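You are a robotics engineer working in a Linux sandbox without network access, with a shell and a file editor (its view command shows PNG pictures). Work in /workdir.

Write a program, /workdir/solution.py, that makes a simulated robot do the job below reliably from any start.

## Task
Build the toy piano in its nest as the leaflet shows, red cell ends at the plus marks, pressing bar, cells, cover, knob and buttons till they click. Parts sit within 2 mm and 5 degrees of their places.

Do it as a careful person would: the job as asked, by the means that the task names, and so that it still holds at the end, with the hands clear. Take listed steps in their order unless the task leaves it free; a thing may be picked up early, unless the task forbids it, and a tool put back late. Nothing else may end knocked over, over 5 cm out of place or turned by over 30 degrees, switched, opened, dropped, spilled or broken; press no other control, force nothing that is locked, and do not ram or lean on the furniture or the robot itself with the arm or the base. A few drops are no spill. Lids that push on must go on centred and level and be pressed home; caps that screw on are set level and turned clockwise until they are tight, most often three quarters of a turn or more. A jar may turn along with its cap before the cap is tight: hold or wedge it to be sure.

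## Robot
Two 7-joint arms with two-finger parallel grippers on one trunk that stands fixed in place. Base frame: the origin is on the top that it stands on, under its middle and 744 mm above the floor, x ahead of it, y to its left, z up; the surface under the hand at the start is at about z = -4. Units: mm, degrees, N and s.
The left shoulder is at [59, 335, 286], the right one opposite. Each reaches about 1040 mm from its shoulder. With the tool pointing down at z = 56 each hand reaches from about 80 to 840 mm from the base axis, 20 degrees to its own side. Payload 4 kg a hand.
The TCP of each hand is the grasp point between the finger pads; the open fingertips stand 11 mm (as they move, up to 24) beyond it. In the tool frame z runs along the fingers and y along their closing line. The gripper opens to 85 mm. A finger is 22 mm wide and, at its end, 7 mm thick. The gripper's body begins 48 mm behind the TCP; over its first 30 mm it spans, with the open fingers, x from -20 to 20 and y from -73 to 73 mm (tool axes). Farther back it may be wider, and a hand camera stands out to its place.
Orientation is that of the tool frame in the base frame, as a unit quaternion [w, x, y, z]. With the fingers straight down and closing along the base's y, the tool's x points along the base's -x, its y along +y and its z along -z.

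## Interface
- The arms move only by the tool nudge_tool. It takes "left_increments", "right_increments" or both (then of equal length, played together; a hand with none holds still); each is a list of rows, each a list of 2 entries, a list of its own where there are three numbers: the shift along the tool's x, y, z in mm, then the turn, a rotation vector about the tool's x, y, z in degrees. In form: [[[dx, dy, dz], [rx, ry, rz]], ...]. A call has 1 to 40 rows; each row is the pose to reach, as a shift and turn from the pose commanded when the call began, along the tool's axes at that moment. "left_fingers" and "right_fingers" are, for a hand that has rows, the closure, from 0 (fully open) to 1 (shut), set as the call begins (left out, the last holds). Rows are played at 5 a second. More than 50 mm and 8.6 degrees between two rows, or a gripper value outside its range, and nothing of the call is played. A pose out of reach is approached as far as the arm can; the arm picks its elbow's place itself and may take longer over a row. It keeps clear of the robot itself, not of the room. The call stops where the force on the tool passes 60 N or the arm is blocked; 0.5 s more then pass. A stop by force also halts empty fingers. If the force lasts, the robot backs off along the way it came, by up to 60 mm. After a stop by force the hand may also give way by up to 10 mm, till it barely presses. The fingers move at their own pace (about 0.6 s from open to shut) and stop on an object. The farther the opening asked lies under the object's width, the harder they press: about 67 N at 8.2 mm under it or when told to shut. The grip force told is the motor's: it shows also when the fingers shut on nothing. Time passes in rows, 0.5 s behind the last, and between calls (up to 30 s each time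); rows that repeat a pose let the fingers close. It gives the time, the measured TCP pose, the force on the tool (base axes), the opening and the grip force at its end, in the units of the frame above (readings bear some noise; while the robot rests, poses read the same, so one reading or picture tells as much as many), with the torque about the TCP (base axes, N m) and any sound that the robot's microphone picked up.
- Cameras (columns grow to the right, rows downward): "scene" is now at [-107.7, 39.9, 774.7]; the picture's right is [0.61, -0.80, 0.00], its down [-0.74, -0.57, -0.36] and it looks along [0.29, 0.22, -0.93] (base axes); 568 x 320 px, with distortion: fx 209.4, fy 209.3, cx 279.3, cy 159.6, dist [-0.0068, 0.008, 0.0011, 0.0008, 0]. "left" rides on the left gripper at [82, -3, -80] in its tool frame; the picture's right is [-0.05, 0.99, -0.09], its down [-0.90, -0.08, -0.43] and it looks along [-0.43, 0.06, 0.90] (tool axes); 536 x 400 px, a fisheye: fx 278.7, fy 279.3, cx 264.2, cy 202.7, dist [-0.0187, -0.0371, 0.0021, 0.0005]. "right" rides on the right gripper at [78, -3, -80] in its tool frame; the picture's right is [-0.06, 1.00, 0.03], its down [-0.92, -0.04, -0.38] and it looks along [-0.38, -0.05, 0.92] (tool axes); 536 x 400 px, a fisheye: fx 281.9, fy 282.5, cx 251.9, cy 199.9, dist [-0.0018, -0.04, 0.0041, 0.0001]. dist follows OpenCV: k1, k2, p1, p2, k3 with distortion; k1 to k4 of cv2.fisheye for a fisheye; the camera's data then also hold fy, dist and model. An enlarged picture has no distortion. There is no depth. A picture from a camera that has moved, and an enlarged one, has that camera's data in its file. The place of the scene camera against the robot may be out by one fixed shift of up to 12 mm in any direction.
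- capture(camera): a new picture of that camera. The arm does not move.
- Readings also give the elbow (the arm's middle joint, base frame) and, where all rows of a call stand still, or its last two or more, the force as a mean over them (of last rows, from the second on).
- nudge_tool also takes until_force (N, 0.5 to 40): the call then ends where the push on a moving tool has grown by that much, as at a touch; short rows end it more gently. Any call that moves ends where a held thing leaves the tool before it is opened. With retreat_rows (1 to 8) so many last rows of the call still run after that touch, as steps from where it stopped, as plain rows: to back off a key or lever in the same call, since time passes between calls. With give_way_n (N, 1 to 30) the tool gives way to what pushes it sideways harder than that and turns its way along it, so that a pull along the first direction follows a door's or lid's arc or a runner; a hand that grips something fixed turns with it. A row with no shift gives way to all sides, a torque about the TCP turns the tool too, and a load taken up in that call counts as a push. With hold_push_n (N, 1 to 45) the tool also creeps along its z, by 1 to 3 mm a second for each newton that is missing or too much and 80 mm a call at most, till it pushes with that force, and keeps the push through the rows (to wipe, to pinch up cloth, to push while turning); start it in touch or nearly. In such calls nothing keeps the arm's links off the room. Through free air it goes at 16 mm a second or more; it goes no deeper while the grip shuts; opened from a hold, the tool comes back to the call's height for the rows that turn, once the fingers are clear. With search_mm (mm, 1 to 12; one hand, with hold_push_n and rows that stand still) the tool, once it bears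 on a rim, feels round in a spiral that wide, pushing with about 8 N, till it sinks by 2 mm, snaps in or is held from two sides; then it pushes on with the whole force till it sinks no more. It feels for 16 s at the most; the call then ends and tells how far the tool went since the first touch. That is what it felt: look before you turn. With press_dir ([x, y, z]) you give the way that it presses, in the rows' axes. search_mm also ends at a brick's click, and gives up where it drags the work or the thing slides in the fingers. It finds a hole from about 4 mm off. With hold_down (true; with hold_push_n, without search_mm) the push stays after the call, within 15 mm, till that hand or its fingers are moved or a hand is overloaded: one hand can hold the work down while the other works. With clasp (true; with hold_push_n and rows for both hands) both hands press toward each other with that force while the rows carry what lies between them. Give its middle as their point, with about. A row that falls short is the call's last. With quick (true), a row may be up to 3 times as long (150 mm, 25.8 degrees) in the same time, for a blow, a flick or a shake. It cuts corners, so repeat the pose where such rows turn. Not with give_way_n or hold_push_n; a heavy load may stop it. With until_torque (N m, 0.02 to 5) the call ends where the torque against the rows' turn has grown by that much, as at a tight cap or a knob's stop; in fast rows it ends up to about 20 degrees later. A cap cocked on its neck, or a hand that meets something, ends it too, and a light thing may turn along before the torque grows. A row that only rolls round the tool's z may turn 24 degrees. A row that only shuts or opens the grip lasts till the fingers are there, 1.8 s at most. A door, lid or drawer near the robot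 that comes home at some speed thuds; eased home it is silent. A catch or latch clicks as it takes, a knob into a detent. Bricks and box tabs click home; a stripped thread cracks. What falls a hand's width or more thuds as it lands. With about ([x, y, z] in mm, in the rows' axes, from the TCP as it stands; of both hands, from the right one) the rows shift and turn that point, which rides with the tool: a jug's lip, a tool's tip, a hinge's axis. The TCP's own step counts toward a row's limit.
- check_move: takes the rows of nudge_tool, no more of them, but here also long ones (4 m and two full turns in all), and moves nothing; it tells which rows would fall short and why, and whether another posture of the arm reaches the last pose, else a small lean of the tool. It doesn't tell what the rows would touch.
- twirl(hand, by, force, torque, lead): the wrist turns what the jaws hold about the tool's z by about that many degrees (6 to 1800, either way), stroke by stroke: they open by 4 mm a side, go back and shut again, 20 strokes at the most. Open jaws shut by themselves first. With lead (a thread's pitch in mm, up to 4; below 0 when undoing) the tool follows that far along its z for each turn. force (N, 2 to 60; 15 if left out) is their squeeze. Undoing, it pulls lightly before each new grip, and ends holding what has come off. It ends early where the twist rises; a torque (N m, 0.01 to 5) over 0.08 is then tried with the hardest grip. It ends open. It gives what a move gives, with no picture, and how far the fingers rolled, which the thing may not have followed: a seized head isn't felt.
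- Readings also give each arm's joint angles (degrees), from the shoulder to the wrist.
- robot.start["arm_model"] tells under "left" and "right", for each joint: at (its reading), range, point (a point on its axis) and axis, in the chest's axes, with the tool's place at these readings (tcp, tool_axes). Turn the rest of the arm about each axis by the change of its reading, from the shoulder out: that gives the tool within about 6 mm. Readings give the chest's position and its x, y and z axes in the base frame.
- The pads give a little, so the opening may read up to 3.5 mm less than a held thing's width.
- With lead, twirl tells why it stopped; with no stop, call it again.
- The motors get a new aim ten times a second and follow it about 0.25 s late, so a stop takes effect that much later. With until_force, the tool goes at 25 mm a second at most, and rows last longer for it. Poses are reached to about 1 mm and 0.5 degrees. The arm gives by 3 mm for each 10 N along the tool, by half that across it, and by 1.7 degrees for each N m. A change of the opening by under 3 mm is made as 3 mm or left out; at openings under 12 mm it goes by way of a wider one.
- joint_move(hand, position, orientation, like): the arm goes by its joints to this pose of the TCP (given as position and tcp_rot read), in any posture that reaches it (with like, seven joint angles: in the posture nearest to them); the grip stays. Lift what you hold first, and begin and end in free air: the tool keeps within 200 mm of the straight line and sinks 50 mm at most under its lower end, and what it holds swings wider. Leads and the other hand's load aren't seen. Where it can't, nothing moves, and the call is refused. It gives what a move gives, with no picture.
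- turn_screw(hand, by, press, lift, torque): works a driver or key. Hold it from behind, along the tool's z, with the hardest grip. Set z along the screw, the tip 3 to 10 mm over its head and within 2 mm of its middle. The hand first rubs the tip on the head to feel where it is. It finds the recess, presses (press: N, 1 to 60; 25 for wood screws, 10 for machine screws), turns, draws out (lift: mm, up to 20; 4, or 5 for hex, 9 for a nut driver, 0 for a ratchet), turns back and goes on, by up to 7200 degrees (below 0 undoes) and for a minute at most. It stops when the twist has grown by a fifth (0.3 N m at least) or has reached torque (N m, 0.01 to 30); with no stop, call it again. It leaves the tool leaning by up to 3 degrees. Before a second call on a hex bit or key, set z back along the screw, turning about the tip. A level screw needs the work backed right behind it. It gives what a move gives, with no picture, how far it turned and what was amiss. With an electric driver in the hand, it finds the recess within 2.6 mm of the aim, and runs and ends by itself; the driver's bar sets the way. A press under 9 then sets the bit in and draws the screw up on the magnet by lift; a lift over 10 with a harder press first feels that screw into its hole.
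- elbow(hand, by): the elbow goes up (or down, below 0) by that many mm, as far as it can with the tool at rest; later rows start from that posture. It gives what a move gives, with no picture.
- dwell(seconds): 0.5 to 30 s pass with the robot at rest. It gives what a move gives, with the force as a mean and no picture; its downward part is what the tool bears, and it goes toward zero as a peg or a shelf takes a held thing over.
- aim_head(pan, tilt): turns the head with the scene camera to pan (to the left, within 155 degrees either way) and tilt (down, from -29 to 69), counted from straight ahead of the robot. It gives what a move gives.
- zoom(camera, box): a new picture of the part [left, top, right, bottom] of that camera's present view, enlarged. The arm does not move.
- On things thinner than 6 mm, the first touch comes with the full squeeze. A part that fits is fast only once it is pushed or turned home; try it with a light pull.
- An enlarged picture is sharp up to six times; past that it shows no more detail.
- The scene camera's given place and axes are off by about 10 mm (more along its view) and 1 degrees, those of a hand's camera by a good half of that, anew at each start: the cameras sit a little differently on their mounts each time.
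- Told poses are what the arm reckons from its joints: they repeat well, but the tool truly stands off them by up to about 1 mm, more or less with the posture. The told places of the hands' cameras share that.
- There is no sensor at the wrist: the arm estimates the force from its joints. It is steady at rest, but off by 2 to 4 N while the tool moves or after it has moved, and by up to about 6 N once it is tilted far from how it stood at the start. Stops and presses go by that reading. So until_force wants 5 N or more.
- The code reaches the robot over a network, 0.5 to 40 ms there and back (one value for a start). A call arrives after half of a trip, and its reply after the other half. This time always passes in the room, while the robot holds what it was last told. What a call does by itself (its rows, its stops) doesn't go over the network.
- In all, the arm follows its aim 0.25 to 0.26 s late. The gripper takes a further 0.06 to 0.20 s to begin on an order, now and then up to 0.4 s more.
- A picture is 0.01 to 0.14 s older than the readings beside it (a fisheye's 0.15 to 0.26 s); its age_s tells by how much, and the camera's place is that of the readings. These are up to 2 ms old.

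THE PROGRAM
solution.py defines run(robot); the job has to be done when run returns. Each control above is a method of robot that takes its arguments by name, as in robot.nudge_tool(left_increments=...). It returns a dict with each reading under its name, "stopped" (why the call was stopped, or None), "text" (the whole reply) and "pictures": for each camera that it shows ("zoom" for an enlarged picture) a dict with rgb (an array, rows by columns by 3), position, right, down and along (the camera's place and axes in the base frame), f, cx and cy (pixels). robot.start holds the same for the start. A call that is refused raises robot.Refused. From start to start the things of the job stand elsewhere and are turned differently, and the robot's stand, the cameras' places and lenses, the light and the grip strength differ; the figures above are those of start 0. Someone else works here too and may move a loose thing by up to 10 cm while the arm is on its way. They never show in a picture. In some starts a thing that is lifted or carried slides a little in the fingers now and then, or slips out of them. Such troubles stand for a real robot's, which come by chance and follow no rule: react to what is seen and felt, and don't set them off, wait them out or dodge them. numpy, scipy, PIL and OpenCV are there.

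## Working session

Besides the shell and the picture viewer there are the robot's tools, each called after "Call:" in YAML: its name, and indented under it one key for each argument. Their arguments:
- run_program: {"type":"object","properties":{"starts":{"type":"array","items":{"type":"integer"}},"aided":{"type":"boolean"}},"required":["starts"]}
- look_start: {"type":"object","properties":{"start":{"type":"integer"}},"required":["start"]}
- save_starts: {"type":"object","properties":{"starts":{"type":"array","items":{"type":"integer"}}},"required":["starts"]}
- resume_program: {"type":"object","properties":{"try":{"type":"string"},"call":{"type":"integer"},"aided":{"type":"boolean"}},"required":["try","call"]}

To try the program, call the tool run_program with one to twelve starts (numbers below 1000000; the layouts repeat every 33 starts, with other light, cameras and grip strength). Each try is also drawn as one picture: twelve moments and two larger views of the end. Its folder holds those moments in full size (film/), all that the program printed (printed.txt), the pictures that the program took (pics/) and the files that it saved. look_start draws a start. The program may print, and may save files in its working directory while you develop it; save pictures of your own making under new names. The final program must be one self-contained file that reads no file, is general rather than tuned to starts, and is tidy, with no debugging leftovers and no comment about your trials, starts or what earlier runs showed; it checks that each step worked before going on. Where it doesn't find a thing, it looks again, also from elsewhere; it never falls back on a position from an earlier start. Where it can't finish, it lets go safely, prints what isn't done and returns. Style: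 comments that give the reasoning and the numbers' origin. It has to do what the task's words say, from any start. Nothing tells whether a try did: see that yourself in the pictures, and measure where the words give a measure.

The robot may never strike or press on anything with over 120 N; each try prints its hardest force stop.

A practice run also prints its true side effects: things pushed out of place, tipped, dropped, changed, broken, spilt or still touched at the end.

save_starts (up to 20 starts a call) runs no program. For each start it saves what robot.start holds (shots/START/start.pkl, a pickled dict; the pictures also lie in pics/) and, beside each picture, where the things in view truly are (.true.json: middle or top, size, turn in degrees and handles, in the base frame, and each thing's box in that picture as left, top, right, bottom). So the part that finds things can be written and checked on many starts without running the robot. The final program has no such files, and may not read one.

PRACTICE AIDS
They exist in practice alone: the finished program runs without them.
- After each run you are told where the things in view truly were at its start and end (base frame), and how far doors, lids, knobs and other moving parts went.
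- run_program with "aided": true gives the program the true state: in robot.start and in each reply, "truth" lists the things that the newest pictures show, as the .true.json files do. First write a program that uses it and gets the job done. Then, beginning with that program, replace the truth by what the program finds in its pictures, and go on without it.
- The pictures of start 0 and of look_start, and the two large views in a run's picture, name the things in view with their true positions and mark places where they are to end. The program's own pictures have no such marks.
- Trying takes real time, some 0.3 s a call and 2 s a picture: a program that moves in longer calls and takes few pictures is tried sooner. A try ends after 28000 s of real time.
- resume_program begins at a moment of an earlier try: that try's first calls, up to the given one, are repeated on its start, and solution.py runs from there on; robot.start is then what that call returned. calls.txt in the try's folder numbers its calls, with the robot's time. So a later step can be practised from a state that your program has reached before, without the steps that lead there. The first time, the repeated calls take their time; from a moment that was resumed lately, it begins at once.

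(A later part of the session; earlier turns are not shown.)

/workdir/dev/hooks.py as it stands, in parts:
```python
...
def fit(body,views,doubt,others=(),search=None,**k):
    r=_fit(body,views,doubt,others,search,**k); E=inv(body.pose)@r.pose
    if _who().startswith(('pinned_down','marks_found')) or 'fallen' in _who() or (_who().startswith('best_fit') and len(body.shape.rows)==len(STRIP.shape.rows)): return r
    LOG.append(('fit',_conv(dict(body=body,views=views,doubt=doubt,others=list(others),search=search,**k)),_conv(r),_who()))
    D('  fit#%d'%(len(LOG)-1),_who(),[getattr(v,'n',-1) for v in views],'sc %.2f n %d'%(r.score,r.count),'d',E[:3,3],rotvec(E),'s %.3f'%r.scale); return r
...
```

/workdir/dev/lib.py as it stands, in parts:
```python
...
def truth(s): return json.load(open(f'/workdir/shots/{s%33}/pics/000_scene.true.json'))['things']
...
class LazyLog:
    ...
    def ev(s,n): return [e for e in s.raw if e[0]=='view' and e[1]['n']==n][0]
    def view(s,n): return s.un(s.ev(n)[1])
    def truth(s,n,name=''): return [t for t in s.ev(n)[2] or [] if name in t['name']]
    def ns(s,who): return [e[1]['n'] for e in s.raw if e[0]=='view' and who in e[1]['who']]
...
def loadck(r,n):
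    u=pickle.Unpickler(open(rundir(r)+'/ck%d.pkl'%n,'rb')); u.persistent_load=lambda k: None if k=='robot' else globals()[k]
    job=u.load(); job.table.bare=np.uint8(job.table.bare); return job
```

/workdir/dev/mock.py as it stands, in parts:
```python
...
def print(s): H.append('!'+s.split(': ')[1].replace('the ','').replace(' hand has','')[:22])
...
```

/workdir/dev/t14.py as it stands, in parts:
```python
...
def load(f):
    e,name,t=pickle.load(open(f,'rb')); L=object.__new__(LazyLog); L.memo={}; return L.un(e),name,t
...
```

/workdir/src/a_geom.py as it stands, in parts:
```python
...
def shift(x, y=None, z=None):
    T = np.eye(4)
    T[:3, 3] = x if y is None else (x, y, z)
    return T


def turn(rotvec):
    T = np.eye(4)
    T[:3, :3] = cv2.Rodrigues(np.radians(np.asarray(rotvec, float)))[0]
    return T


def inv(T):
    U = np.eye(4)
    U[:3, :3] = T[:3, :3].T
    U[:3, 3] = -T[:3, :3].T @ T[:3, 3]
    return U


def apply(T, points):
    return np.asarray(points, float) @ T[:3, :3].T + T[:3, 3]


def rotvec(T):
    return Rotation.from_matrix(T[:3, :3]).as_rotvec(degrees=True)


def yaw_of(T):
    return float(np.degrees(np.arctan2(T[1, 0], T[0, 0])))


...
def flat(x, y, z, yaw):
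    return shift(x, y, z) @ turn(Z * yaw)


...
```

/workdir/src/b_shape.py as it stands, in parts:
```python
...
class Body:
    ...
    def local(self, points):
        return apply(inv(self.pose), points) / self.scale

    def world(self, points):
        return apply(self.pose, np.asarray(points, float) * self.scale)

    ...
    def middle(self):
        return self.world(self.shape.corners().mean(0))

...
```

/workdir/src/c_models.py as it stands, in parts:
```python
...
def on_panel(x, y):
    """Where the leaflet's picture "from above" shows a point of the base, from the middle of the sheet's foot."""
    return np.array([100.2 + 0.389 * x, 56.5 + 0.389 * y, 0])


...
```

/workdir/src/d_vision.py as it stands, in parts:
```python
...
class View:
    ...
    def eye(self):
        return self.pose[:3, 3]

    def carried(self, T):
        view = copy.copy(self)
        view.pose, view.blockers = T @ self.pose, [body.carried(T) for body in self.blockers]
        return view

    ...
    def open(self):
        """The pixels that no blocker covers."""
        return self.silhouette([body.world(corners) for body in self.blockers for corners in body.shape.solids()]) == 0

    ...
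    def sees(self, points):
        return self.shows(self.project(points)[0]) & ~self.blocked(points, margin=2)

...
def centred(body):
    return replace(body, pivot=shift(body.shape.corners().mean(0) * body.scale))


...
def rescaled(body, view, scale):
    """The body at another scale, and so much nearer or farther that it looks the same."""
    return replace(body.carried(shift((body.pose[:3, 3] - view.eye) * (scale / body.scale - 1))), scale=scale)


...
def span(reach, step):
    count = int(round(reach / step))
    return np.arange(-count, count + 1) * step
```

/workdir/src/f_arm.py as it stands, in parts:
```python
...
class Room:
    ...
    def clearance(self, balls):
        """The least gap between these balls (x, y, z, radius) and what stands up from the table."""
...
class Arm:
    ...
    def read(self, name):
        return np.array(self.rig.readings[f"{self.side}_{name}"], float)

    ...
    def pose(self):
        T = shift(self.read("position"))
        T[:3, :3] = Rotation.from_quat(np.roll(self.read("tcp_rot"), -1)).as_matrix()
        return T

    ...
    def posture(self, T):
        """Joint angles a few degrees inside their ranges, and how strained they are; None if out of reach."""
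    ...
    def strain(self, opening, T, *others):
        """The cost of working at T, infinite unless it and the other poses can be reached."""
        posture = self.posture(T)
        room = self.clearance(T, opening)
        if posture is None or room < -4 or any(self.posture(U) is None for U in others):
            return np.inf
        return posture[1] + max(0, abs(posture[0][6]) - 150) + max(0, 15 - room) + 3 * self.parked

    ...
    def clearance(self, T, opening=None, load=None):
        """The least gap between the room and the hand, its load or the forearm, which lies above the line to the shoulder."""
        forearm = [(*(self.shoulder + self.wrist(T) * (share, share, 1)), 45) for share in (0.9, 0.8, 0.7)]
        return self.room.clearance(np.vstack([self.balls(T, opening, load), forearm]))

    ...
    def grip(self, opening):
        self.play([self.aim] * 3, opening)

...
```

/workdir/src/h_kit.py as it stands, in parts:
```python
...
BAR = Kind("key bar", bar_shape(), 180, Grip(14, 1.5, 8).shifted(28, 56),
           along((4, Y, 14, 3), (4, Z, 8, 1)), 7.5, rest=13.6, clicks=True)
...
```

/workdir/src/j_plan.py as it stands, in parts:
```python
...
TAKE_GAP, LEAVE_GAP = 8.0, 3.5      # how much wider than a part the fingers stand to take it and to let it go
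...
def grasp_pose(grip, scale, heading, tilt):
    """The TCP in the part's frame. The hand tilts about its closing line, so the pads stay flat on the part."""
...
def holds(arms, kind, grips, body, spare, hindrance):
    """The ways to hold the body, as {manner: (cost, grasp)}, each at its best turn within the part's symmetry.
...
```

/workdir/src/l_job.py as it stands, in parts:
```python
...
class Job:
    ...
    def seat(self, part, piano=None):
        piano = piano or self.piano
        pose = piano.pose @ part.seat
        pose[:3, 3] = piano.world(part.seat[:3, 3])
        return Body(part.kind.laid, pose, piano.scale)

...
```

```bash
cd /workdir && sed -n 1,175p src/f_arm.py
```

```text
# ---------------------------------------------------------------------------
# The arms: what they reach, what they must keep clear of, and how they move and look.
# ---------------------------------------------------------------------------
WIDE = 85.2                     # the opening read with the fingers fully open
DOWN = np.diag([1.0, -1, -1, 1])


class Setback(Exception):
    """A step did not work out; the text says what was seen or felt."""


class Lost(Exception):
    """A step cannot be done at all."""


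def hand_pose(heading, tilt):
    """The tool with its camera toward the heading and the fingers leaning that way by tilt."""
    return turn(Z * heading) @ turn(Y * -tilt) @ DOWN


def raised(T, height):
    """The tool moved up by that much, in the plane of its pads."""
    return shift(unit(Z - T[:3, 1] * T[2, 1]) * height) @ T


def zyz(R):
    return np.degrees([np.arctan2(R[1, 2], R[0, 2]), np.arccos(np.clip(R[2, 2], -1, 1)),
                       np.arctan2(R[2, 1], -R[2, 0])])


def straight(A, B, step):
    """Poses from A (left out) to B, at most step mm and a sixth of that in degrees apart."""
    distance, angle = gap(A, B)
    count = int(max(distance, angle * 6) / step) + 1
    return [blend(A, B, (i + 1) / count) for i in range(count)]


class Rig:
    """The robot with its newest readings."""

    def __init__(self, robot):
        self.robot = robot
        self.readings = dict(robot.start)
        self.clicked = False

    def call(self, name, **arguments):
        try:
            reply = getattr(self.robot, name)(**arguments)
        except self.robot.Refused as refusal:
            raise Setback(f"{name} was refused: {refusal}") from None
        self.readings.update(reply)
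        self.clicked |= any(sound in str(reply.get("heard")) for sound in ("snap", "click"))
        return reply


@dataclass
class Room:
    """The table's height, the middle of the leaflet's foot, and the robot's own columns (x, y, radius)."""
    table: float
    leaflet: np.ndarray
    columns: list
    tallest: float = 50.0       # the cover with its handle, while it lies on the table

    def clearance(self, balls):
        """The least gap between these balls (x, y, z, radius) and what stands up from the table."""
        x, y, z = apply(inv(self.leaflet), balls[:, :3]).T
        # The sheet is 420 mm wide, stands 265 high and leans back by 30 degrees against the wall;
        # another kit's leaflet stands in line with it on the right. A window sill juts out just above the wrist's height.
        beside = np.minimum(np.abs(x) - 212, 630 - x)
        gaps = [np.maximum.reduce([beside, z - 275, 0.5 * z - 0.866 * y]), 170 - y, np.maximum(140 - y, 280 - z)]
        gaps += [np.hypot(balls[:, 0] - a, balls[:, 1] - b) - r for a, b, r in self.columns]
        return float(np.min(np.array(gaps) - balls[:, 3]))


class Arm:
    def __init__(self, rig, side):
        self.rig, self.side = rig, side
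        self.sign = 1 if side == "left" else -1
        model = rig.readings["arm_model"][side]
        points = np.vstack([model["point"], model["tcp"]]) + rig.readings["chest position"]
        self.shoulder = np.append(points[0, :2], points[1, 2])
        self.upper, self.fore, self.hand = np.linalg.norm(points[3::2] - points[1:-1:2], axis=1)
        self.lens = rig.readings["pictures"][side]
        self.told_mount = inv(self.pose) @ camera_pose(self.lens)
        self.correction = np.eye(4)     # from the camera's told pose to its true one
        self.load = None                # the held part, in the tool frame
        self.droop = 0.0                # how far its ends hang down
        self.aim, self.aim_readings = self.pose, 1      # the pose commanded, and how many readings tell it
        self.room = self.other = None
        self.parked = False

    def read(self, name):
        return np.array(self.rig.readings[f"{self.side}_{name}"], float)

    @property
    def pose(self):
        T = shift(self.read("position"))
        T[:3, :3] = Rotation.from_quat(np.roll(self.read("tcp_rot"), -1)).as_matrix()
        return T

    @property
    def opening(self):
        return float(np.clip(self.read("opening"), 0, WIDE))

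    @property
    def holding(self):
        """Empty fingers bear no force, unless they have shut on each other."""
        return self.read("grip_force") > 1 and self.opening > 0.6

    @property
    def mount(self):
        return self.told_mount @ self.correction

    # Reach ---------------------------------------------------------------
    def wrist(self, T):
        return T[:3, 3] - self.hand * T[:3, 2] - self.shoulder

    def bend(self, T):
        squares = np.sum(self.wrist(T) ** 2) - self.upper ** 2 - self.fore ** 2
        return np.degrees(np.arccos(np.clip(squares / (2 * self.upper * self.fore), -1, 1)))

    def joints_for(self, T, swivel):
        """Shoulder and wrist are ball joints, so the elbow's swivel from straight up fixes all seven angles."""
        line, bend = unit(self.wrist(T)), self.bend(T)
        out = turn(line * swivel)[:3, :3] @ unit(Z - line * line[2])
        upper = unit(line * (self.upper + self.fore * np.cos(np.radians(bend)))
                     + out * self.fore * np.sin(np.radians(bend)))
        hinge = np.cross(out, line)
        frame = np.column_stack([np.cross(hinge, upper), hinge, upper])
        first = zyz(frame)
        if abs(first[2]) > 90:
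            first = first * (1, -1, 1) + (180, 0, 180)
        last = zyz((frame @ turn(Y * bend)[:3, :3]).T @ T[:3, :3]) + (0, 0, 180)
        return wrap(np.r_[first * (-self.sign, 1, self.sign), bend, last * (self.sign, 1, self.sign)])

    def posture(self, T):
        """Joint angles a few degrees inside their ranges, and how strained they are; None if out of reach."""
        bend = self.bend(T)
        if 20 < bend < 142.5:
            for swivel in (0, 10, -10, 20, -20, 32, -32):
                q = self.joints_for(T, swivel)
                if abs(q[4]) < 125 and 15 < q[5] < 112 and abs(q[6]) < 168:
                    return q, abs(swivel) + max(0, bend - 137) * 3 + max(0, 38 - bend)
        return None

    def strain(self, opening, T, *others):
        """The cost of working at T, infinite unless it and the other poses can be reached."""
        posture = self.posture(T)
        room = self.clearance(T, opening)
        if posture is None or room < -4 or any(self.posture(U) is None for U in others):
            return np.inf
        return posture[1] + max(0, abs(posture[0][6]) - 150) + max(0, 15 - room) + 3 * self.parked

    def balls(self, T, opening=None, load=None):
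        """Balls (x, y, z, radius) that fill the fingers, palm, camera and wrist, and mark a load's edges."""
        opening = self.opening if opening is None else opening
        tip = fingertip(opening)
        rows = [(0, g * y, z, r) for g in (-1, 1) for y, z, r in (
            (opening / 2 + 3, tip - 12, 12), (opening / 2 + 20, tip - 62, 22), (43 + opening / 10, -68, 22))]
        rows += [(0, 0, z, 48) for z in (-100, -170, -240, -310)] + [(80, 0, -90, 30)]
        if load is not None:
            corners = load.world(load.shape.corners())
            rows += [(*p, 0) for p in np.linspace(corners[:4], corners[4:], 5).reshape(-1, 3)]
        rows = np.array(rows, float)
        rows[:, :3] = apply(T, rows[:, :3])
        return rows

    def clearance(self, T, opening=None, load=None):
        """The least gap between the room and the hand, its load or the forearm, which lies above the line to the shoulder."""
        forearm = [(*(self.shoulder + self.wrist(T) * (share, share, 1)), 45) for share in (0.9, 0.8, 0.7)]
        return self.room.clearance(np.vstack([self.balls(T, opening, load), forearm]))

    # Paths ---------------------------------------------------------------
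    def chart(self, T, roll):
        """A pose as the wrist's bearing and radius, the height, the tool's lean, and its spin.
```

```bash
cd /workdir && ls runs/039_start229 | grep -v "^ck" ; ls shots | wc -l; python3 - <<'E'
import json,glob
for f in sorted(glob.glob('/workdir/shots/*/pics/000_scene.true.json')):
    th=json.load(open(f))['things']
    for t in th:
        if t['name'] in('key bar','contact board','dome strip') and t['tilt']>1: print(f.split('/')[3],t)
print([t['name'] for t in th])
E
```

```text
calls.txt
dev.txt
film
film.png
log.pkl
pics
printed.txt
solution.py
53
14 {'name': 'key bar', 'centre': [549.0, 19.0, 10.0], 'size': [236.0, 14.0, 8.0], 'yaw': 93.0, 'tilt': 5, 'foot_top_z': [-3.0, 22.0], 'box': [259, 102, 315, 109]}
3 {'name': 'key bar', 'centre': [555.0, -75.0, 9.0], 'size': [250.0, 14.0, 8.0], 'yaw': 97.0, 'tilt': 4, 'foot_top_z': [-3.0, 22.0], 'box': [255, 108, 309, 125]}
31 {'name': 'key bar', 'centre': [570.0, 310.0, 11.0], 'size': [237.0, 14.0, 8.0], 'yaw': 82.0, 'tilt': 5, 'foot_top_z': [-1.0, 24.0], 'box': [266, 113, 307, 134]}
97 {'name': 'key bar', 'centre': [570.0, 310.0, 11.0], 'size': [237.0, 14.0, 8.0], 'yaw': 82.0, 'tilt': 6, 'foot_top_z': [-1.0, 24.0], 'box': [290, 98, 335, 122]}
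['contact board', 'dome strip', 'red piano key', 'orange piano key', 'yellow piano key', 'green piano key', 'teal piano key', 'blue piano key', 'purple piano key', 'pink piano key', 'large speaker', 'key bar', 'dry cell', 'dry cell', 'dry cell', 'piano cover']
```

```bash
cd /workdir && cat dev/t13.py; cat > /tmp/a.py <<'E'
exec(open('/workdir/dev/lib.py').read())
for r,ck in (('039_start229',472),('039_start228',390)):
    job=loadck(r,ck)
    print(inv(job.piano.pose)@job.room.leaflet[:,3], job.room.table, job.piano.scale)
import re
for d in sorted(glob.glob('/workdir/runs/03[379]_*')):
    cks=sorted(int(re.findall(r'ck(\d+)',f)[-1]) for f in glob.glob(d+'/ck*.pkl'))
    job=loadck(d.split('/')[-1],cks[0]); 
    L=LazyLog(d.split('/')[-1]); t=[t for n in range(6) for t in L.truth(n,'key bar')][0]
    b=job.piano.local(np.array(t['centre']))*job.piano.scale
    print(d[-3:],int(d[-3:])%33,(inv(job.piano.pose)@job.room.leaflet[:,3])[:2],'%.3f'%job.piano.scale,'bar',b,t['tilt'],'%.0f'%((t['yaw']-yaw_of(job.piano.pose)+90)%180-90))
E
python3 /tmp/a.py; sed -n '/^def read_leaflet/,$p' src/g_setup.py
```

```text
# replan: t13.py run [name-substring] -> compares the logged PLAN lines with the present planner
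exec(open('/workdir/dev/lib.py').read())
import re
r=sys.argv[1]; pat=sys.argv[2] if len(sys.argv)>2 else ''
L=LazyLog(r); ck=None
lines=open(rundir(r)+'/dev.txt').read().split('\n')
for i,l in enumerate(lines):
    if (m:=re.search(r'TRY ck(\d+) (.*?) ?(astray)?$',l)): ck,name=int(m[1]),m[2].strip()
    if (m:=re.search(r'fit#(\d+) \S*inspect\S* \[(\d+)',l)) or (m:=re.search(r'FALLEN #(\d+) .*? \[(\d+)',l)): fi,vi=int(m[1]),int(m[2])
    if ' PLAN ' in l and re.search(pat,name):
        job=loadck(r,ck); p=[p for p in job.parts if p.name==name][0]
        for k,v in Part('',KEY,None).__dict__.items(): p.__dict__.setdefault(k,v)
        if not p.located: p.bumps=[]
        p.body=L[fi][2]; job.table.forget(p.body); t=time.time()
        try:
            c,s=job.plan(p,L.view(vi))[:2]; m=c.manner
            new='%s %s %s %s %s %s %.0f %s'%(m.arm.side,type(m.grip).__name__,np.array(m.grip.place),getattr(m.grip,'width',''),m.heading,m.tilt,c.cost,'' if s is None else 'ASIDE')
        except Setback as e: new=str(e)
        old=re.sub(r"\('ASIDE.*",'ASIDE',l.split(' tilt ')[1].split(' ',1)[1]); nxt=[x for x in lines[i+1:] if 'TRY' in x or 'SETBACK' in x][:1]
        sq=lambda s: re.sub(' +',' ',s).strip()
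        if sq(old).split()[:-1]!=sq(new).split()[:-1] or 'SETBACK' in ''.join(nxt): print(r,l[:6],name,'v%d'%vi,'|',sq(old),'->',sq(new),'| '+nxt[0].split(': ')[-1][:25] if 'SETBACK' in ''.join(nxt) else '','%.1fs'%(time.time()-t))
[ -2.03 242.93 -10.66   1.  ] -2.1937374467009505 0.9745112255717612
[  1.31 238.9   -9.74   1.  ] -3.328007008754666 0.9483072214490886
200 2 [ -0.66 241.33] 0.978 bar [ 16.14 211.13   6.92] 0 -7
201 3 [  0.14 247.3 ] 1.028 bar [  5.51 233.69   1.72] 4 -4
202 4 [  0.29 237.69] 1.024 bar [ 21.81 221.12   5.87] 0 -8
203 5 [ -2.29 243.34] 0.953 bar [-10.47 212.19   7.73] 0 -0
204 6 [  0.86 235.68] 1.026 bar [ 16.79 215.4    6.18] 0 5
205 7 [ -2.6  242.93] 0.943 bar [ -8.42 209.47   6.22] 0 -6
206 8 [ -4.65 245.62] 0.978 bar [  5.53 225.54   6.12] 0 -1
207 9 [ -0.72 234.62] 1.008 bar [ 21.06 201.53   6.77] 0 1
208 10 [ -0.9  242.33] 0.945 bar [-11.37 206.56   7.52] 0 3
209 11 [  0.78 239.06] 0.976 bar [  5.47 206.46   7.53] 0 4
210 12 [  0.59 239.9 ] 0.989 bar [  2.49 203.09   7.21] 0 -1
211 13 [ -0.3  240.36] 0.967 bar [ -3.8  204.59   6.24] 0 -2
212 14 [  7.38 246.27] 0.966 bar [ 18.38 228.18   1.6 ] 5 6
213 15 [ -9.23 245.8 ] 1.031 bar [  7.91 229.74   6.55] 0 -4
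214 16 [-36.56 243.36] 0.952 bar [  2.89 210.43   7.33] 0 -1
215 17 [  0.09 240.43] 1.017 bar [ 27.15 213.15   6.53] 0 -8
216 18 [  0.99 238.1 ] 0.930 bar [ 18.35 218.35   6.42] 0 -4
217 19 [ -2.03 241.48] 0.951 bar [ -5.55 209.47   7.28] 0 0
218 20 [ -1.19 233.59] 1.048 bar [ -9.45 215.93   6.61] 0 1
219 21 [  0.43 236.  ] 1.024 bar [  5.81 216.78   6.71] 0 5
220 22 [ -0.78 239.54] 1.005 bar [  0.06 222.28   6.82] 0 -9
221 23 [-14.62 247.31] 1.005 bar [ 18.16 218.2    7.02] 0 6
222 24 [  0.76 232.35] 1.023 bar [  3.35 224.17   7.49] 0 -3
223 25 [  1.34 233.  ] 1.001 bar [ 28.25 216.5    7.34] 0 -1
224 26 [  0.18 235.7 ] 1.001 bar [ -3.52 208.04   6.45] 0 -4
225 27 [ -1.2  236.72] 0.947 bar [  1.72 199.26   7.47] 0 -2
226 28 [  1.36 235.75] 1.023 bar [-21.82 204.43   5.55] 0 1
227 29 [  0.16 238.36] 0.937 bar [ 10.31 219.01   7.05] 0 10
228 30 [  1.31 238.9 ] 0.948 bar [ 13.03 221.79   7.59] 0 4
229 31 [ -2.03 242.93] 0.975 bar [ 13.8  234.68   2.53] 6 -4
230 32 [  1.41 238.65] 1.023 bar [ 10.86 225.21   6.31] 0 2
231 0 [  1.13 238.84] 1.024 bar [ 13.18 210.94   5.53] 0 2
232 1 [ 29.03 244.81] 1.001 bar [ -5.63 209.38   7.37] 0 -6
def read_leaflet(arms, base):
    """The sheet, and the hues that it shows for the keys, the buttons and the knob, from left to right."""
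    room, block = arms[0].room, Shape()
    block.box(on_panel(-128, -100) - on_panel(0, -68), on_panel(128, -36) - on_panel(0, -68), edges=False)
    frame = room.leaflet @ turn(X * 60)
    point = apply(frame, on_panel(0, 0))
    places = [(arm, T) for arm in arms for T in arm.outlooks(point, 300)]
    for side in (0, 0.6, -0.6, 0):
        def cost(place):
            askew = np.linalg.norm(unit((place[1] @ place[0].mount)[:3, 3] - point) - unit(frame[:3, 2] + side * frame[:3, 0]))
            return 60 * askew + place[0].effort(place[1])

        arm, T = places.pop(int(np.argmin([cost(place) for place in places])))
        with suppress(Setback):
            arm.travel(T, WIDE)
            view = arm.look(around(point, 125))
            level = view.carried(inv(frame))
            # The row of keys is the one solid block of strong colour on the sheet's lower part.
            plan = Plan(level, 0, on_panel(0, -68), 130, 1)
            layers = [(plan.sources(np.clip(view.hsv[..., 1] / 0.15 - 2, 0, 1), 0.08), block.solids())]
            row = max((match_outline(plan, layers, Body(block, shift(on_panel(0, -68)), scale), 60, [0])[0]
                       for scale in 1 + span(0.14, 0.02)), key=lambda body: body.score)
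            sheet = Body(leaflet_shape(), shift(row.world(-on_panel(0, -68))), row.scale)
            sheet = fit(sheet, [level], (5, 5, 0, 1, 2, 2, 0.03), widths=(1.5, 1, 0.6, 0.5),
                        search=(span(6, 1), span(5, 1), 0, 0, 0, span(1.5, 0.5), span(0.04, 0.01))).carried(frame)
            if sheet.score > 0.7:
                sheet = rescaled(sheet, view, sheet.scale * (view.eye[2] - room.table) / (view.eye[2] - sheet.pose[2, 3]))
                spots = [(x, -68) for x in KEY_X] + [(x, -14) for x in SOCKET_X] + [(94, 27)]
                if view.sees(sheet.world([on_panel(*spot) for spot in spots])).all():
                    return sheet, [view.hue_at(sheet.world(around(on_panel(*spot), 1.2))) for spot in spots]
    raise Setback("the leaflet cannot be read")


def calibrate(arm, base, doubt, count):
    """Looks at the base from count places and at the hand's own pads; gives the base and its marks' redness."""
    places = []
    for distance in (250, 300, 360, 430):
        if len(places) < 8:
            places += arm.outlooks(base.world((0, -10, 8)), distance)
    sights, been, redness, hue = [], [], 0, None
    while places and len(sights) < count and len(been) < count + 3:
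        def novelty(T):
            gaps = [gap(T @ arm.mount, U @ arm.mount) for U in been]
            return min([min(d, 200) + min(angle, 110) for d, angle in gaps], default=0) - 3 * arm.effort(T)

        been.append(places.pop(int(np.argmax([novelty(T) for T in places]))))
        with suppress(Setback):
            arm.travel(been[-1], WIDE)
            view = arm.look(around(base.world((0, -10, 8)), 150))
            seen = base_from_hand(view, base.pose)
            if seen.score > 0.62 and seen.count > 600:
                sights.append((view.pose @ inv(arm.correction), seen.carried(inv(view.pose))))
                redness += redness_of_marks(view, seen)
                hue = view.hue_at(seen.world([(x, -25, 0) for x in span(110, 5)]))
    if len(sights) < count - 1:
        raise Setback(f"the {arm.side} camera does not make out the base")
    arm.correction, _ = solve_mount(arm, base, doubt, sights, [])
    # Views from above hardly tell how far back along the fingers the camera sits; the pads do.
    pads = []
    for opening in (70, 48, 59, 80):
        if len(pads) < 2:
            arm.grip(opening)
            view = arm.look(around(arm.pose[:3, 3], opening / 2 + 25))
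            hand = view.blockers.pop()
            for reach, step, widths in ((12, 1.5, (2, 1)), (3, 0.5, (0.6, 0.3, 0.2))):
                hand = fit(hand, [view], (9, 9, 9, 0, 0, 0, 0), search=[span(reach, step)] * 3 + [0] * 4, widths=widths)
            if hand.score > 0.75:
                pads.append((inv(view.pose) @ hand.pose)[:3, 3])
    arm.correction, base = solve_mount(arm, base, doubt, sights, pads)
    return replace(base, shape=base_shape(), hue=hue), redness
```

```bash
cd /workdir && sed -n '/^def on_panel/,/^def read_leaflet/p' src/g_setup.py src/c_models.py | head -40; sed -n '/^def fit(/,/^def shaken/p' src/d_vision.py; grep -n "leaflet" runs/039_start229/dev.txt | cut -c1-200 | head
```

```text
def on_panel(x, y):
    """Where the leaflet's picture "from above" shows a point of the base, from the middle of the sheet's foot."""
    return np.array([100.2 + 0.389 * x, 56.5 + 0.389 * y, 0])


def leaflet_shape():
    """That picture's outlines, and the sheet's nearest corner, in the plane of the sheet."""
    s = Shape(1.0)
    s.outline([on_panel(x, y) for x, y in ((-128, -100), (128, -100), (128, 76), (-128, 76))])
    s.line(on_panel(-128, -36), on_panel(128, -36))
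    for x in np.arange(-112, 113, 28):
        s.line(on_panel(x, -94), on_panel(x, -42))
    for x, y, r in [(x, -14, 4.2) for x in SOCKET_X] + [(94, 27, 5)]:
        s.circle(on_panel(x, y), r)
    s.line((0, 7, 0), (209.5, 7, 0), step=2)
    s.line((209.5, 7, 0), (209.5, 100, 0), step=2)
    s.box((-210, 0, -3), (210, 305, -1), edges=False)
    return s


def fingertip(opening):
    """How far the tips stand beyond the TCP: the pads swing on links 57.5 mm long."""
    return np.sqrt(57.49 ** 2 - (opening / 2 - 5.6) ** 2) - 33.0


def gripper_shape(opening):
    """The pads (22 x 37.3 x 6.6 mm) with their edges, and rough solids for the rest, in the tool frame."""
    s = Shape(0.8)
    tip = fingertip(opening)
    for g in (-1, 1):
        def slab(half_x, y0, y1, z0, z1):
            a, b = sorted(g * (opening / 2 + y) for y in (y0, y1))
            s.box((-half_x, a, tip - z1), (half_x, b, tip - z0), edges=False)

        slab(10.9, 0, 6.6, 0, 37.3)
        slab(8, 6.6, 13.2, 7.5, 45)
        slab(19, 1.5, 17, 40, 100)
        slab(14, 10, 42, 40, 100)
        face, seam, back = (g * (opening / 2 + y) for y in (0, 1.57, 6.6))
        for x, y, n1, n2 in ((10.9, face, X, -g * Y), (10.9, seam, X, X), (10.9, back, X, g * Y),
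def fit(body, views, doubt, others=(), search=None, widths=(1.2, 0.6, 0.3, 0.2)):
    """Moves the body until its edges lie on those of the views.

    doubt: how far its x, y, z, three turns and scale may be off (0: not at all).
    search: ranges of the same seven values to be tried out in full beforehand.
    """
    doubt = np.array(doubt, float)
    free = np.flatnonzero(doubt)
    x = np.zeros(7)

    def gather(reach):
        here = nudged(body, x)
        found = [visible_edges(here, view, others) for view in views]
        found = [find_edges(e, reach) for e in found if len(e.index) > 3]
        slopes = [np.column_stack([e.moved(nudged(body, x + 1e-3 * row)) for row in np.eye(7)]) * 1e3
                  for e in found]
        return found, slopes

    if search is not None:
        tries = np.array(list(itertools.product(*[np.atleast_1d(r) for r in search])), np.float32)
        found, slopes = gather(1.0)
        if found:
            reach = max(np.percentile((np.abs(J) @ np.abs(tries).max(0)) * e.mm_per_px, 90)
                        for e, J in zip(found, slopes))
            x = tries[np.argmax(sum(votes(find_edges(e, reach + 1, 12), J, tries, widths[0] * 0.6)
                                    for e, J in zip(found, slopes)))].astype(float)
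    for width in widths:
        found, slopes = gather(2.5 * width)
        if not found:
            return replace(body, score=0.0, count=0)
        J = np.vstack([J * e.mm_per_px[:, None] for e, J in zip(found, slopes)])[:, free]
        # An edge is placed to about a pixel, and neighbouring points err alike: hence 0.3 mm at best.
        noise = np.concatenate([np.hypot(0.3, 1.5 * e.mm_per_px) for e in found])
        begin = x.copy()
        for _ in range(5):
            pairs = [nearest_edges(e, S @ (x - begin), width) for e, S in zip(found, slopes)]
            miss, weight = (np.concatenate(a) for a in zip(*pairs))
            weighted = J.T * (weight / noise ** 2)
            normal = weighted @ J + np.diag(doubt[free] ** -2)
            x[free] += np.linalg.solve(normal, weighted @ miss - x[free] / doubt[free] ** 2)
    return replace(nudged(body, x), score=float(np.mean(np.minimum(weight / 0.4, 1))), count=len(weight))


def votes(edges, slopes, tries, width):
    """For each small move to be tried, how well the edge points would then meet the picture's edges."""
    some = slice(None, None, max(1, len(edges.index) // 250))
    steps = np.arange(-72, 73)
    width = np.maximum(width / edges.mm_per_px[some], 1.0)[:, None, None]
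    table = np.max(edges.strength[some, :, None]
                   * np.exp(-0.5 * ((edges.offsets[some, :, None] - steps) / width) ** 2), axis=1)
    total = np.zeros(len(tries))
    for row, slope in zip(table, slopes[some].astype(np.float32)):
        total += row[np.clip(np.rint(tries @ slope).astype(int) + 72, 0, 144)]
    return total


def closeness(edges, moves, width):
    """From 0 to 1, how near each edge point comes to an edge that runs its way, for moves by (point, u or v, try)."""
    u, v = np.clip(edges.uv[..., None] + moves + 0.5, 0, edges.view.size[:, None] - 1).astype(int).swapaxes(0, 1)
    direction = np.rint(np.arctan2(edges.normal[:, 1:], edges.normal[:, :1]) * 8 / np.pi).astype(int) % 8
    return 1 / (1 + (edges.view.edge_distances[direction, v, u] * edges.mm_per_px[:, None] / width) ** 2)


def shaken(body, views, spread):
48:  67.9    c33 nudge r fly<travel<read_leaflet 13  p [434.9, 216.3, 181.2] F [-2.1, -0.5, -0.8] o 85.3 0.1 q [93, 50, 36, 78, 22, 44, -85]  
49:  67.9  view 10 right read_leaflet<run<run
50:  67.9   fit#26 read_leaflet<run<run [10] sc 0.73 n 957 d [-9.77 -5.97  0.  ] [-0.12  6.98 -2.55] s 0.969
```

```bash
cd /workdir && cat > dev/t15.py <<'E'
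exec(open('/workdir/dev/lib.py').read())
import re
for d in sys.argv[1:]:
    r=d.split('/')[-1]
    cks=sorted(int(re.findall(r'ck(\d+)',f)[-1]) for f in glob.glob(d+'/ck*.pkl'))
    job=loadck(r,cks[0]); L=LazyLog(r); B=job.piano.pose
    n0=L.ns('read_leaflet')[-1]; v0=L.view(n0)
    i=[i for i,e in enumerate(L.raw) if e[0]=='fit' and 'read_leaflet' in e[3]][-1]
    e=L[i]; frame=v0.pose@inv(e[1]['views'][0].pose); sheet=e[2].carried(frame)
    # refit with the nominal orientation
    mid=sheet.world(on_panel(0,-30)); P=frame.copy(); P[:3,:3]=(flat(0,0,0,yaw_of(B))@turn(X*60))[:3,:3]; P[:3,3]=0; P[:3,3]=mid-apply(P,on_panel(0,-30)*sheet.scale)
    s0=fit(centred(replace(sheet,pose=P)),[v0],(5,5,0,0,0,0,0.03),widths=(1.5,1,.6,.5),search=(span(4,1),span(4,1),0,0,0,0,span(0.03,0.01)))
    vs=[L.view(n) for n in L.ns('') if n>n0 and n<150 and any(w in L.ev(n)[1]['who'] for w in('survey','inspect'))]
    vs=[v for v in vs if v.sees(s0.world([on_panel(x,y) for x in(-128,128) for y in(-100,76)])).all() and np.linalg.norm(v.eye-v0.eye)>80][:4]
    if not vs: print(r,'none'); continue
    c=[fit(centred(rescaled(s0,v0,s0.scale*k)),vs,(1,1,1,0,0,0,0),widths=(1,.6,.5)) for k in 1+span(0.1,0.01)]
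    b=max(c,key=lambda b:b.score); b=fit(centred(b),vs+[v0],(2,2,2,1,.5,.5,0.01),widths=(1,.6,.5))
    E=inv(B)@b.pose
    s1=rescaled(s0,v0,s0.scale*(v0.eye[2]-job.room.table)/(v0.eye[2]-s0.pose[2,3]))
    print(r[-3:],'%.3f'%job.piano.scale,'old',(inv(B)@job.room.leaflet[:,3])[:2].round(1),'%.2f'%e[2].score,'nom',(inv(B)@s1.pose[:,3])[:2].round(1),'%.2f'%s0.score,'| multi',len(vs),'%.2f'%b.score,E[:3,3].round(1),rotvec(E).round(1),'%.3f'%b.scale,flush=True)
E
python3 dev/t15.py runs/039_* runs/037_start21[1-6]
```

```text
039_start222 none
223 1.001 old [  1.3 233. ] 0.97 nom [  1.1 233.3] 0.97 | multi 1 0.98 [ -0.6 234.  -13. ] [59.6  0.  -0. ] 1.019
224 1.001 old [  0.2 235.7] 0.96 nom [ -0.5 235.9] 0.94 | multi 1 0.96 [ -1.1 236.  -10.9] [59.8  0.4 -0.1] 0.997
225 0.947 old [ -1.2 236.7] 0.98 nom [ -0.4 236.9] 0.99 | multi 1 0.76 [ -1.4 233.7  -2.6] [59.7 -0.2 -0.1] 0.964
226 1.023 old [  1.4 235.7] 0.74 nom [  0.5 236.2] 0.97 | multi 1 0.93 [  0.1 237.  -13.1] [59.3 -0.1  0. ] 0.988
039_start227 none
228 0.948 old [  1.3 238.9] 0.80 nom [  0.  239.6] 0.97 | multi 4 0.78 [ -0.4 240.7 -13.3] [59.3  0.2  0. ] 0.952
229 0.975 old [ -2.  242.9] 0.73 nom [ -0.1 245.1] 0.98 | multi 4 0.82 [ -0.1 245.7 -12.7] [59.6  0.4  0.2] 0.969
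230 1.023 old [  1.4 238.7] 0.73 nom [  0.2 238.7] 0.98 | multi 1 0.98 [ -0.5 239.1 -11.2] [59.5 -0.3 -0.1] 0.949
231 1.024 old [  1.1 238.8] 0.97 nom [  0.  238.9] 0.97 | multi 1 0.93 [  0.4 238.3  -9.8] [59.5  0.3 -0.1] 0.966
232 1.001 old [ 29.  244.8] 0.96 nom [ 27.7 246.6] 0.93 | multi 1 0.98 [ 27.5 246.1 -12.8] [59.3  0.4  0.8] 0.951
211 0.967 old [ -0.3 240.4] 0.99 nom [ -0.2 240.5] 0.99 | multi 1 0.98 [ -0.7 241.  -12.1] [59.4 -0.1 -0. ] 0.941
037_start212 none
213 1.031 old [ -9.2 245.8] 0.98 nom [ -7.2 243.8] 0.90 | multi 2 0.85 [ -6.6 245.3  -8.7] [59.4 -0.7 -1.1] 0.924
037_start214 none
215 1.017 old [  0.1 240.4] 0.98 nom [  0.6 240.5] 0.99 | multi 1 0.98 [ -0.1 241.6 -13.1] [59.5 -0.1 -0. ] 0.946
037_start216 none
```

```bash
cd /workdir && cat > /tmp/a.py <<'E'
exec(open('/workdir/dev/lib.py').read())
r='039_start229'; job=loadck(r,472); L=LazyLog(r); body=L[390][2]
print(job.piano.local(body.world([(-118,0,0),(0,0,0),(118,0,0)]))*job.piano.scale, body.pose)
for g in BAR.grips:
  for tilt in (0,13,-13,30):
    for yaw in (0,180):
        T=body.pose@turn(Z*yaw)@grasp_pose(g,body.scale,0,tilt)
        print(g.place,tilt,yaw,T[:3,3].round(),['%.1f %s %.0f'%(a.clearance(T,21.6),a.posture(T) is not None,a.strain(21.6,T,shift(Z*70)@T)) for a in job.arms])
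p=job.parts[10]
end=holds(job.arms,BAR,BAR.grips,job.seat(p),LEAVE_GAP,lambda T,o:0)
for m,(c,g) in end.items(): print(m.arm.side,m.grip.place,m.tilt,round(c))
E
python3 /tmp/a.py
```

```text
[[130.99 232.67  -1.1 ]
 [ 16.1  237.18  -3.27]
 [-98.78 241.69  -5.43]] [[  0.11  -0.99   0.07 572.33]
 [  0.99   0.12   0.01 307.51]
 [ -0.02   0.07   1.     5.2 ]
 [  0.     0.     0.     1.  ]]
(28, 0) 0 0 [577. 335.  31.] ['-14.5 True inf', '-14.5 False inf']
(28, 0) 0 180 [571. 281.  32.] ['-12.2 True inf', '-12.2 False inf']
(28, 0) 13 0 [577. 332.  32.] ['-13.9 True inf', '-13.9 False inf']
(28, 0) 13 180 [572. 284.  33.] ['-12.9 True inf', '-12.9 False inf']
(28, 0) -13 0 [578. 338.  32.] ['-15.3 True inf', '-15.3 False inf']
(28, 0) -13 180 [571. 278.  33.] ['-11.6 True inf', '-11.6 False inf']
(28, 0) 30 0 [577. 329.  32.] ['-16.1 True inf', '-16.1 False inf']
(28, 0) 30 180 [572. 286.  33.] ['-17.1 True inf', '-17.1 False inf']
(56, 0) 0 0 [580. 362.  30.] ['-15.7 True inf', '-15.7 False inf']
(56, 0) 0 180 [568. 254.  32.] ['-11.0 True inf', '-11.0 False inf']
(56, 0) 13 0 [580. 359.  31.] ['-15.1 True inf', '-15.1 False inf']
(56, 0) 13 180 [568. 256.  33.] ['-11.8 True inf', '-11.8 False inf']
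(56, 0) -13 0 [581. 365.  31.] ['-16.5 True inf', '-16.5 False inf']
(56, 0) -13 180 [568. 251.  33.] ['-10.4 True inf', '-10.4 False inf']
(56, 0) 30 0 [580. 356.  31.] ['-17.2 True inf', '-17.2 False inf']
(56, 0) 30 180 [569. 259.  33.] ['-16.0 True inf', '-16.0 False inf']
left (28, 0) 0 0
right (28, 0) 0 19
left (28, 0) 13 4
right (28, 0) 13 7
left (28, 0) -13 20
right (28, 0) -13 28
left (28, 0) 20 10
right (28, 0) 20 13
left (28, 0) -20 30
right (28, 0) -20 33
left (28, 0) 30 32
right (28, 0) 30 26
left (28, 0) 40 56
right (28, 0) 40 43
left (28, 0) 50 84
right (28, 0) 50 66
left (56, 0) 0 20
right (56, 0) 0 33
left (56, 0) 13 24
right (56, 0) 13 37
left (56, 0) -13 40
right (56, 0) -13 46
left (56, 0) 20 30
right (56, 0) 20 33
left (56, 0) -20 50
right (56, 0) -20 53
left (56, 0) 30 53
right (56, 0) 30 46
left (56, 0) 40 78
right (56, 0) 40 63
left (56, 0) 50 106
right (56, 0) 50 86
```

```bash
cd /workdir && cat > dev/t16.py <<'E'
exec(open('/workdir/dev/lib.py').read())
import re
name=sys.argv[1]
for d in sys.argv[2:]:
    r=d.split('/')[-1]; lines=open(d+'/dev.txt').read().split('\n')
    k=[i for i,l in enumerate(lines) if 'PLAN '+name in l]
    if not k: continue
    k=k[0]; i0=int(re.findall(r'fit#(\d+)','\n'.join(lines[:k]))[-1]); last=None
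    for l in lines[k:]:
        if 'close_on' in l or 'SETBACK' in l: end=l; break
        if (m:=re.search(r'fit#(\d+) \S+ \[(\d+)\]',l)): last=int(m[1]),int(m[2])
    if not last: continue
    L=LazyLog(r); t=L.truth(last[1],name)
    if not t: continue
    t=t[0]; a,b=L[i0][2],L[last[0]][2]; B=L.base
    f=lambda b:'dz %.1f roll %.1f pitch %.1f sc %.2f'%(b.middle[2]-t['centre'][2],np.degrees(b.pose[2,1]),np.degrees(b.pose[2,0]),b.score)
    print(r[-3:],'tilt',t['tilt'],'h %.1f'%(t['foot_top_z'][0]-B.pose[2,3]+10.6),'|',f(a),'|',f(b),flush=True)
E
python3 dev/t16.py 'key bar' runs/039_* runs/037_* runs/033_*
```

```text
222 tilt 0 h 13.1 | dz 1.1 roll -1.8 pitch -3.7 sc 0.86 | dz 0.2 roll -2.0 pitch -1.2 sc 0.84
223 tilt 0 h 13.9 | dz -0.1 roll -0.1 pitch 0.2 sc 0.97 | dz -0.6 roll 1.3 pitch 0.6 sc 0.92
224 tilt 0 h 13.0 | dz 0.2 roll -7.0 pitch -0.8 sc 0.94 | dz 0.1 roll -6.2 pitch -0.3 sc 0.99
225 tilt 0 h 14.1 | dz -0.4 roll -3.3 pitch -0.8 sc 0.70 | dz 0.0 roll -1.8 pitch 0.2 sc 0.81
226 tilt 0 h 12.2 | dz 0.3 roll -0.1 pitch 0.0 sc 0.88 | dz 0.4 roll 0.4 pitch 0.1 sc 0.86
227 tilt 0 h 13.6 | dz -1.4 roll 1.3 pitch -1.8 sc 0.90 | dz -0.1 roll 0.7 pitch -0.2 sc 0.90
228 tilt 0 h 14.2 | dz -1.1 roll -2.1 pitch -1.3 sc 0.91 | dz 1.8 roll -7.7 pitch -1.5 sc 0.85
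229 tilt 5 h 1.1 | dz -1.9 roll 4.2 pitch -1.1 sc 0.85 | dz -1.1 roll 3.0 pitch -4.1 sc 0.67
230 tilt 0 h 12.9 | dz 0.8 roll -3.7 pitch 1.0 sc 0.96 | dz 0.9 roll -3.4 pitch 0.4 sc 0.98
231 tilt 0 h 12.1 | dz 0.5 roll -7.4 pitch 0.7 sc 0.94 | dz 0.9 roll -7.7 pitch -0.3 sc 0.99
232 tilt 0 h 14.0 | dz -0.7 roll 4.5 pitch -5.1 sc 0.94 | dz 0.1 roll 5.1 pitch -4.3 sc 0.77
211 tilt 0 h 12.8 | dz -0.7 roll 2.3 pitch -3.5 sc 0.84 | dz -0.2 roll 3.5 pitch -0.1 sc 0.96
212 tilt 5 h -0.8 | dz 2.4 roll 1.7 pitch 1.4 sc 0.80 | dz 0.7 roll 0.8 pitch 3.3 sc 0.83
213 tilt 0 h 13.2 | dz 1.6 roll -2.2 pitch -2.5 sc 0.97 | dz 0.4 roll -2.8 pitch -1.0 sc 0.84
214 tilt 0 h 13.9 | dz 3.9 roll -1.2 pitch -4.4 sc 0.92 | dz 3.8 roll -0.3 pitch -4.2 sc 0.76
216 tilt 0 h 14.0 | dz 0.7 roll -7.3 pitch -0.2 sc 0.93 | dz 1.7 roll -5.6 pitch -0.8 sc 0.94
217 tilt 0 h 13.9 | dz -1.0 roll 1.8 pitch -2.8 sc 0.77 | dz 0.3 roll 0.2 pitch 0.1 sc 0.88
218 tilt 0 h 13.2 | dz -0.0 roll -1.0 pitch 2.3 sc 0.96 | dz -1.0 roll -0.6 pitch 0.7 sc 0.73
219 tilt 0 h 13.3 | dz -0.9 roll 4.1 pitch -2.2 sc 0.87 | dz -0.3 roll 7.1 pitch 0.3 sc 0.94
220 tilt 0 h 13.4 | dz -0.5 roll 0.0 pitch 0.5 sc 0.86 | dz 0.2 roll -1.1 pitch 0.1 sc 0.83
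221 tilt 0 h 13.6 | dz -4.9 roll 3.8 pitch 5.4 sc 0.68 | dz -0.6 roll -7.0 pitch 0.5 sc 0.90
200 tilt 0 h 13.5 | dz -0.3 roll 0.9 pitch -0.8 sc 0.75 | dz -0.0 roll 0.5 pitch -0.4 sc 0.92
201 tilt 4 h 0.3 | dz 0.1 roll 1.7 pitch -4.6 sc 0.94 | dz -0.4 roll 3.2 pitch -3.7 sc 0.86
202 tilt 0 h 12.5 | dz 0.7 roll -1.6 pitch -1.2 sc 0.79 | dz 0.8 roll -2.1 pitch -0.3 sc 0.91
203 tilt 0 h 14.3 | dz -0.4 roll -8.3 pitch 0.7 sc 0.97 | dz -1.0 roll -8.0 pitch 0.4 sc 0.96
205 tilt 0 h 12.8 | dz -0.2 roll 6.4 pitch -3.2 sc 0.56 | dz 0.3 roll 1.6 pitch 0.1 sc 0.96
206 tilt 0 h 12.7 | dz 0.3 roll -1.5 pitch -0.6 sc 0.97 | dz 0.3 roll -1.3 pitch 0.3 sc 0.84
207 tilt 0 h 13.4 | dz 3.1 roll 6.4 pitch 5.4 sc 0.90 | dz 1.1 roll 8.9 pitch 1.7 sc 0.82
208 tilt 0 h 14.1 | dz -0.5 roll 1.2 pitch -2.3 sc 0.84 | dz -0.3 roll 1.1 pitch -1.1 sc 0.83
209 tilt 0 h 14.1 | dz -0.0 roll 6.6 pitch -3.4 sc 0.89 | dz -2.3 roll -1.8 pitch 1.4 sc 0.88
210 tilt 0 h 13.8 | dz -1.5 roll -0.1 pitch 0.6 sc 0.93 | dz -1.8 roll 3.4 pitch 0.1 sc 0.88
```

```bash
cd /workdir && sed -n '120,$p' dev/hooks.py; python3 dev/t16.py 'contact board' runs/039_* runs/037_* | cut -d'|' -f1,3 | sed 's/tilt //; s/roll/r/; s/pitch/p/' | tr '\n' ';'; sed -n '/^def bar_shape/,/^def /p' src/c_models.py; sed -n '/^def shaken/,$p' src/d_vision.py; sed -n '/def outlooks/,/def look_over/p' src/f_arm.py
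```

```text
        job.__dict__.pop('_u',None); _wrap(Job,'install',_once); job.build()
_inst=Job.install
def _inst2(self,part):
    if not part.seated and self.parts.index(part)<globals().get('UPTO',99):
        try: _inst(self,part)
        except Lost as e:
            if 'DROPS' not in globals(): raise
            D('LOST',e)
Job.install=_inst2
_run=run
def run(robot):
    t=_tm.process_time()
    try: _run(robot)
    except BaseException: D(_tb.format_exc()); _print(_tb.format_exc().splitlines()[-1])
    finally:
        _pk.dump(LOG,open('log.pkl','wb')); D('END cpu %.0f'%(_tm.process_time()-t),'views',NV[0])
222 0 h 13.1 | dz 0.7 r -0.3 p -0.4 sc 0.92;223 0 h 13.9 | dz -0.2 r -1.1 p -0.1 sc 0.98;224 0 h 13.0 | dz 1.0 r -0.2 p -0.0 sc 0.97;225 0 h 14.1 | dz -0.0 r -0.2 p -0.1 sc 0.99;226 0 h 12.2 | dz 0.3 r 0.8 p -0.1 sc 0.97;227 0 h 13.6 | dz 0.3 r 0.9 p 0.1 sc 0.98;228 0 h 14.2 | dz -1.1 r 0.3 p -0.0 sc 0.95;229 0 h 14.1 | dz -0.5 r -0.0 p -0.1 sc 0.97;230 0 h 12.9 | dz -0.0 r 0.3 p 0.0 sc 0.91;231 0 h 12.1 | dz 0.4 r -0.3 p -0.2 sc 0.96;232 0 h 14.0 | dz 0.1 r 0.3 p 0.0 sc 0.98;211 0 h 12.8 | dz 0.1 r 0.2 p 0.1 sc 0.95;212 0 h 13.2 | dz 0.1 r 0.3 p -0.1 sc 0.98;213 0 h 13.2 | dz 0.6 r -0.5 p 0.1 sc 0.99;214 0 h 13.9 | dz -0.7 r -0.5 p 0.0 sc 1.00;215 0 h 13.1 | dz -0.3 r -0.0 p -0.1 sc 0.97;216 0 h 14.0 | dz 0.4 r 0.0 p -0.0 sc 0.98;217 0 h 13.9 | dz 0.5 r 1.1 p 0.2 sc 0.91;218 0 h 13.2 | dz 0.5 r 0.1 p -0.0 sc 0.98;219 0 h 13.3 | dz 0.0 r -0.5 p 0.0 sc 0.98;220 0 h 13.4 | dz -0.1 r -1.5 p 0.0 sc 0.97;221 0 h 13.6 | dz -0.6 r -0.9 p -0.0 sc 0.94;def bar_shape():
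    s = Shape(0.6)
    s.box((-122, -7, 0), (122, 7, 8), 1.2, step=1.5)
    for x in (-116, 116):
        s.hole(x, 2.2, 8)
    return s


def speaker_shape():
def shaken(body, views, spread):
    """A random search that closes in on the best match. It is coarser than a fit, but reaches much farther.

    spread: the likely errors of the body's x, y, z and three turns.
    """
    chance = np.random.default_rng(0)
    sparse = replace(body, shape=body.shape.only(slice(None, None, 1 + len(body.shape.rows) // 200)))
    found = [visible_edges(sparse, view) for view in views]
    slopes = [np.stack([e.view.project(nudged(body, row).world(e.points))[0] - e.uv for row in np.eye(7)[:6]], axis=-1)
              for e in found]
    best = np.zeros((1, 6))
    for share, width in ((1, 3), (0.45, 2), (0.2, 1.2), (0.08, 0.8)):
        tries = chance.choice(best, 1200) + chance.normal(size=(1200, 6)) * spread * share
        total = sum(closeness(e, slope @ tries.T, width).sum(0) for e, slope in zip(found, slopes))
        best = tries[np.argsort(-total)[:15]]
    return replace(nudged(body, np.append(best[0], 0)), score=total.max() / (1 + sum(len(e.index) for e in found)))


def span(reach, step):
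    count = int(round(reach / step))
    return np.arange(-count, count + 1) * step


    def outlooks(self, point, distance, slant=12):
        """Poses within reach from which the camera sees that point, at a slant toward the fingers (which are at 40)."""
        ahead = np.array([-np.sin(np.radians(slant)), 0, np.cos(np.radians(slant))])
        found = []
        for heading, tilt in itertools.product(range(0, 360, 20), (0, 15, 30, 45)):
            T = shift(point) @ hand_pose(heading, tilt) @ shift(-self.mount[:3, 3] - ahead * distance)
            posture = self.posture(T)
            if posture and posture[1] < 12 and self.clearance(T, WIDE) > 25:
                found.append(T)
        return found

    def effort(self, T):
        """About how many rows the way there takes."""
        now = self.chart(self.pose, self.read("joint angles")[6])
        then = self.chart(T, self.joints_for(T, 0)[6])
        distance, angle = gap(self.pose, T)
        return max(distance / 44, angle / 7.8, abs(then[5] - now[5]) / 10) + 20 * self.parked

    def look(self, points):
        """An enlarged picture that holds these points, as far as the camera sees them."""
        lens = self.lens
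        q = apply(inv(self.pose @ self.mount), points)
        # The fisheye's frame ends at slopes of about 1.2 sideways and 0.85 up and down.
        limit = np.array([1.1, 0.85])
        slopes = np.clip(q[:, :2] / np.maximum(q[:, 2:], 1), -limit, limit)
        # Enlarged pictures are square, and gain nothing past six times.
        half = np.clip(np.ptp(slopes, axis=0).max() / 2, 0.17, 0.8)
        middle = np.clip((slopes.min(0) + slopes.max(0)) / 2, half - limit, limit - half)
        corners = middle + half * np.array([(-1, -1), (-1, 1), (1, -1), (1, 1)])
        angle = np.arctan(np.linalg.norm(corners, axis=1, keepdims=True))
        radius = angle * np.polyval(np.append(lens["dist"][::-1], 1), angle ** 2) * lens["f"]
        uv = np.clip(unit(corners) * radius + (lens["cx"], lens["cy"]), 0, lens["rgb"].shape[1::-1])
        box = [int(v) for v in np.sort(uv, axis=0)[1:3].ravel()]
        picture = self.rig.call("zoom", camera=self.side, box=box)["pictures"]["zoom"]
        told = camera_pose(picture)
        return View(picture, told @ self.correction, [Body(gripper_shape(self.opening), told @ inv(self.told_mount))])

    def look_over(self, body):
```

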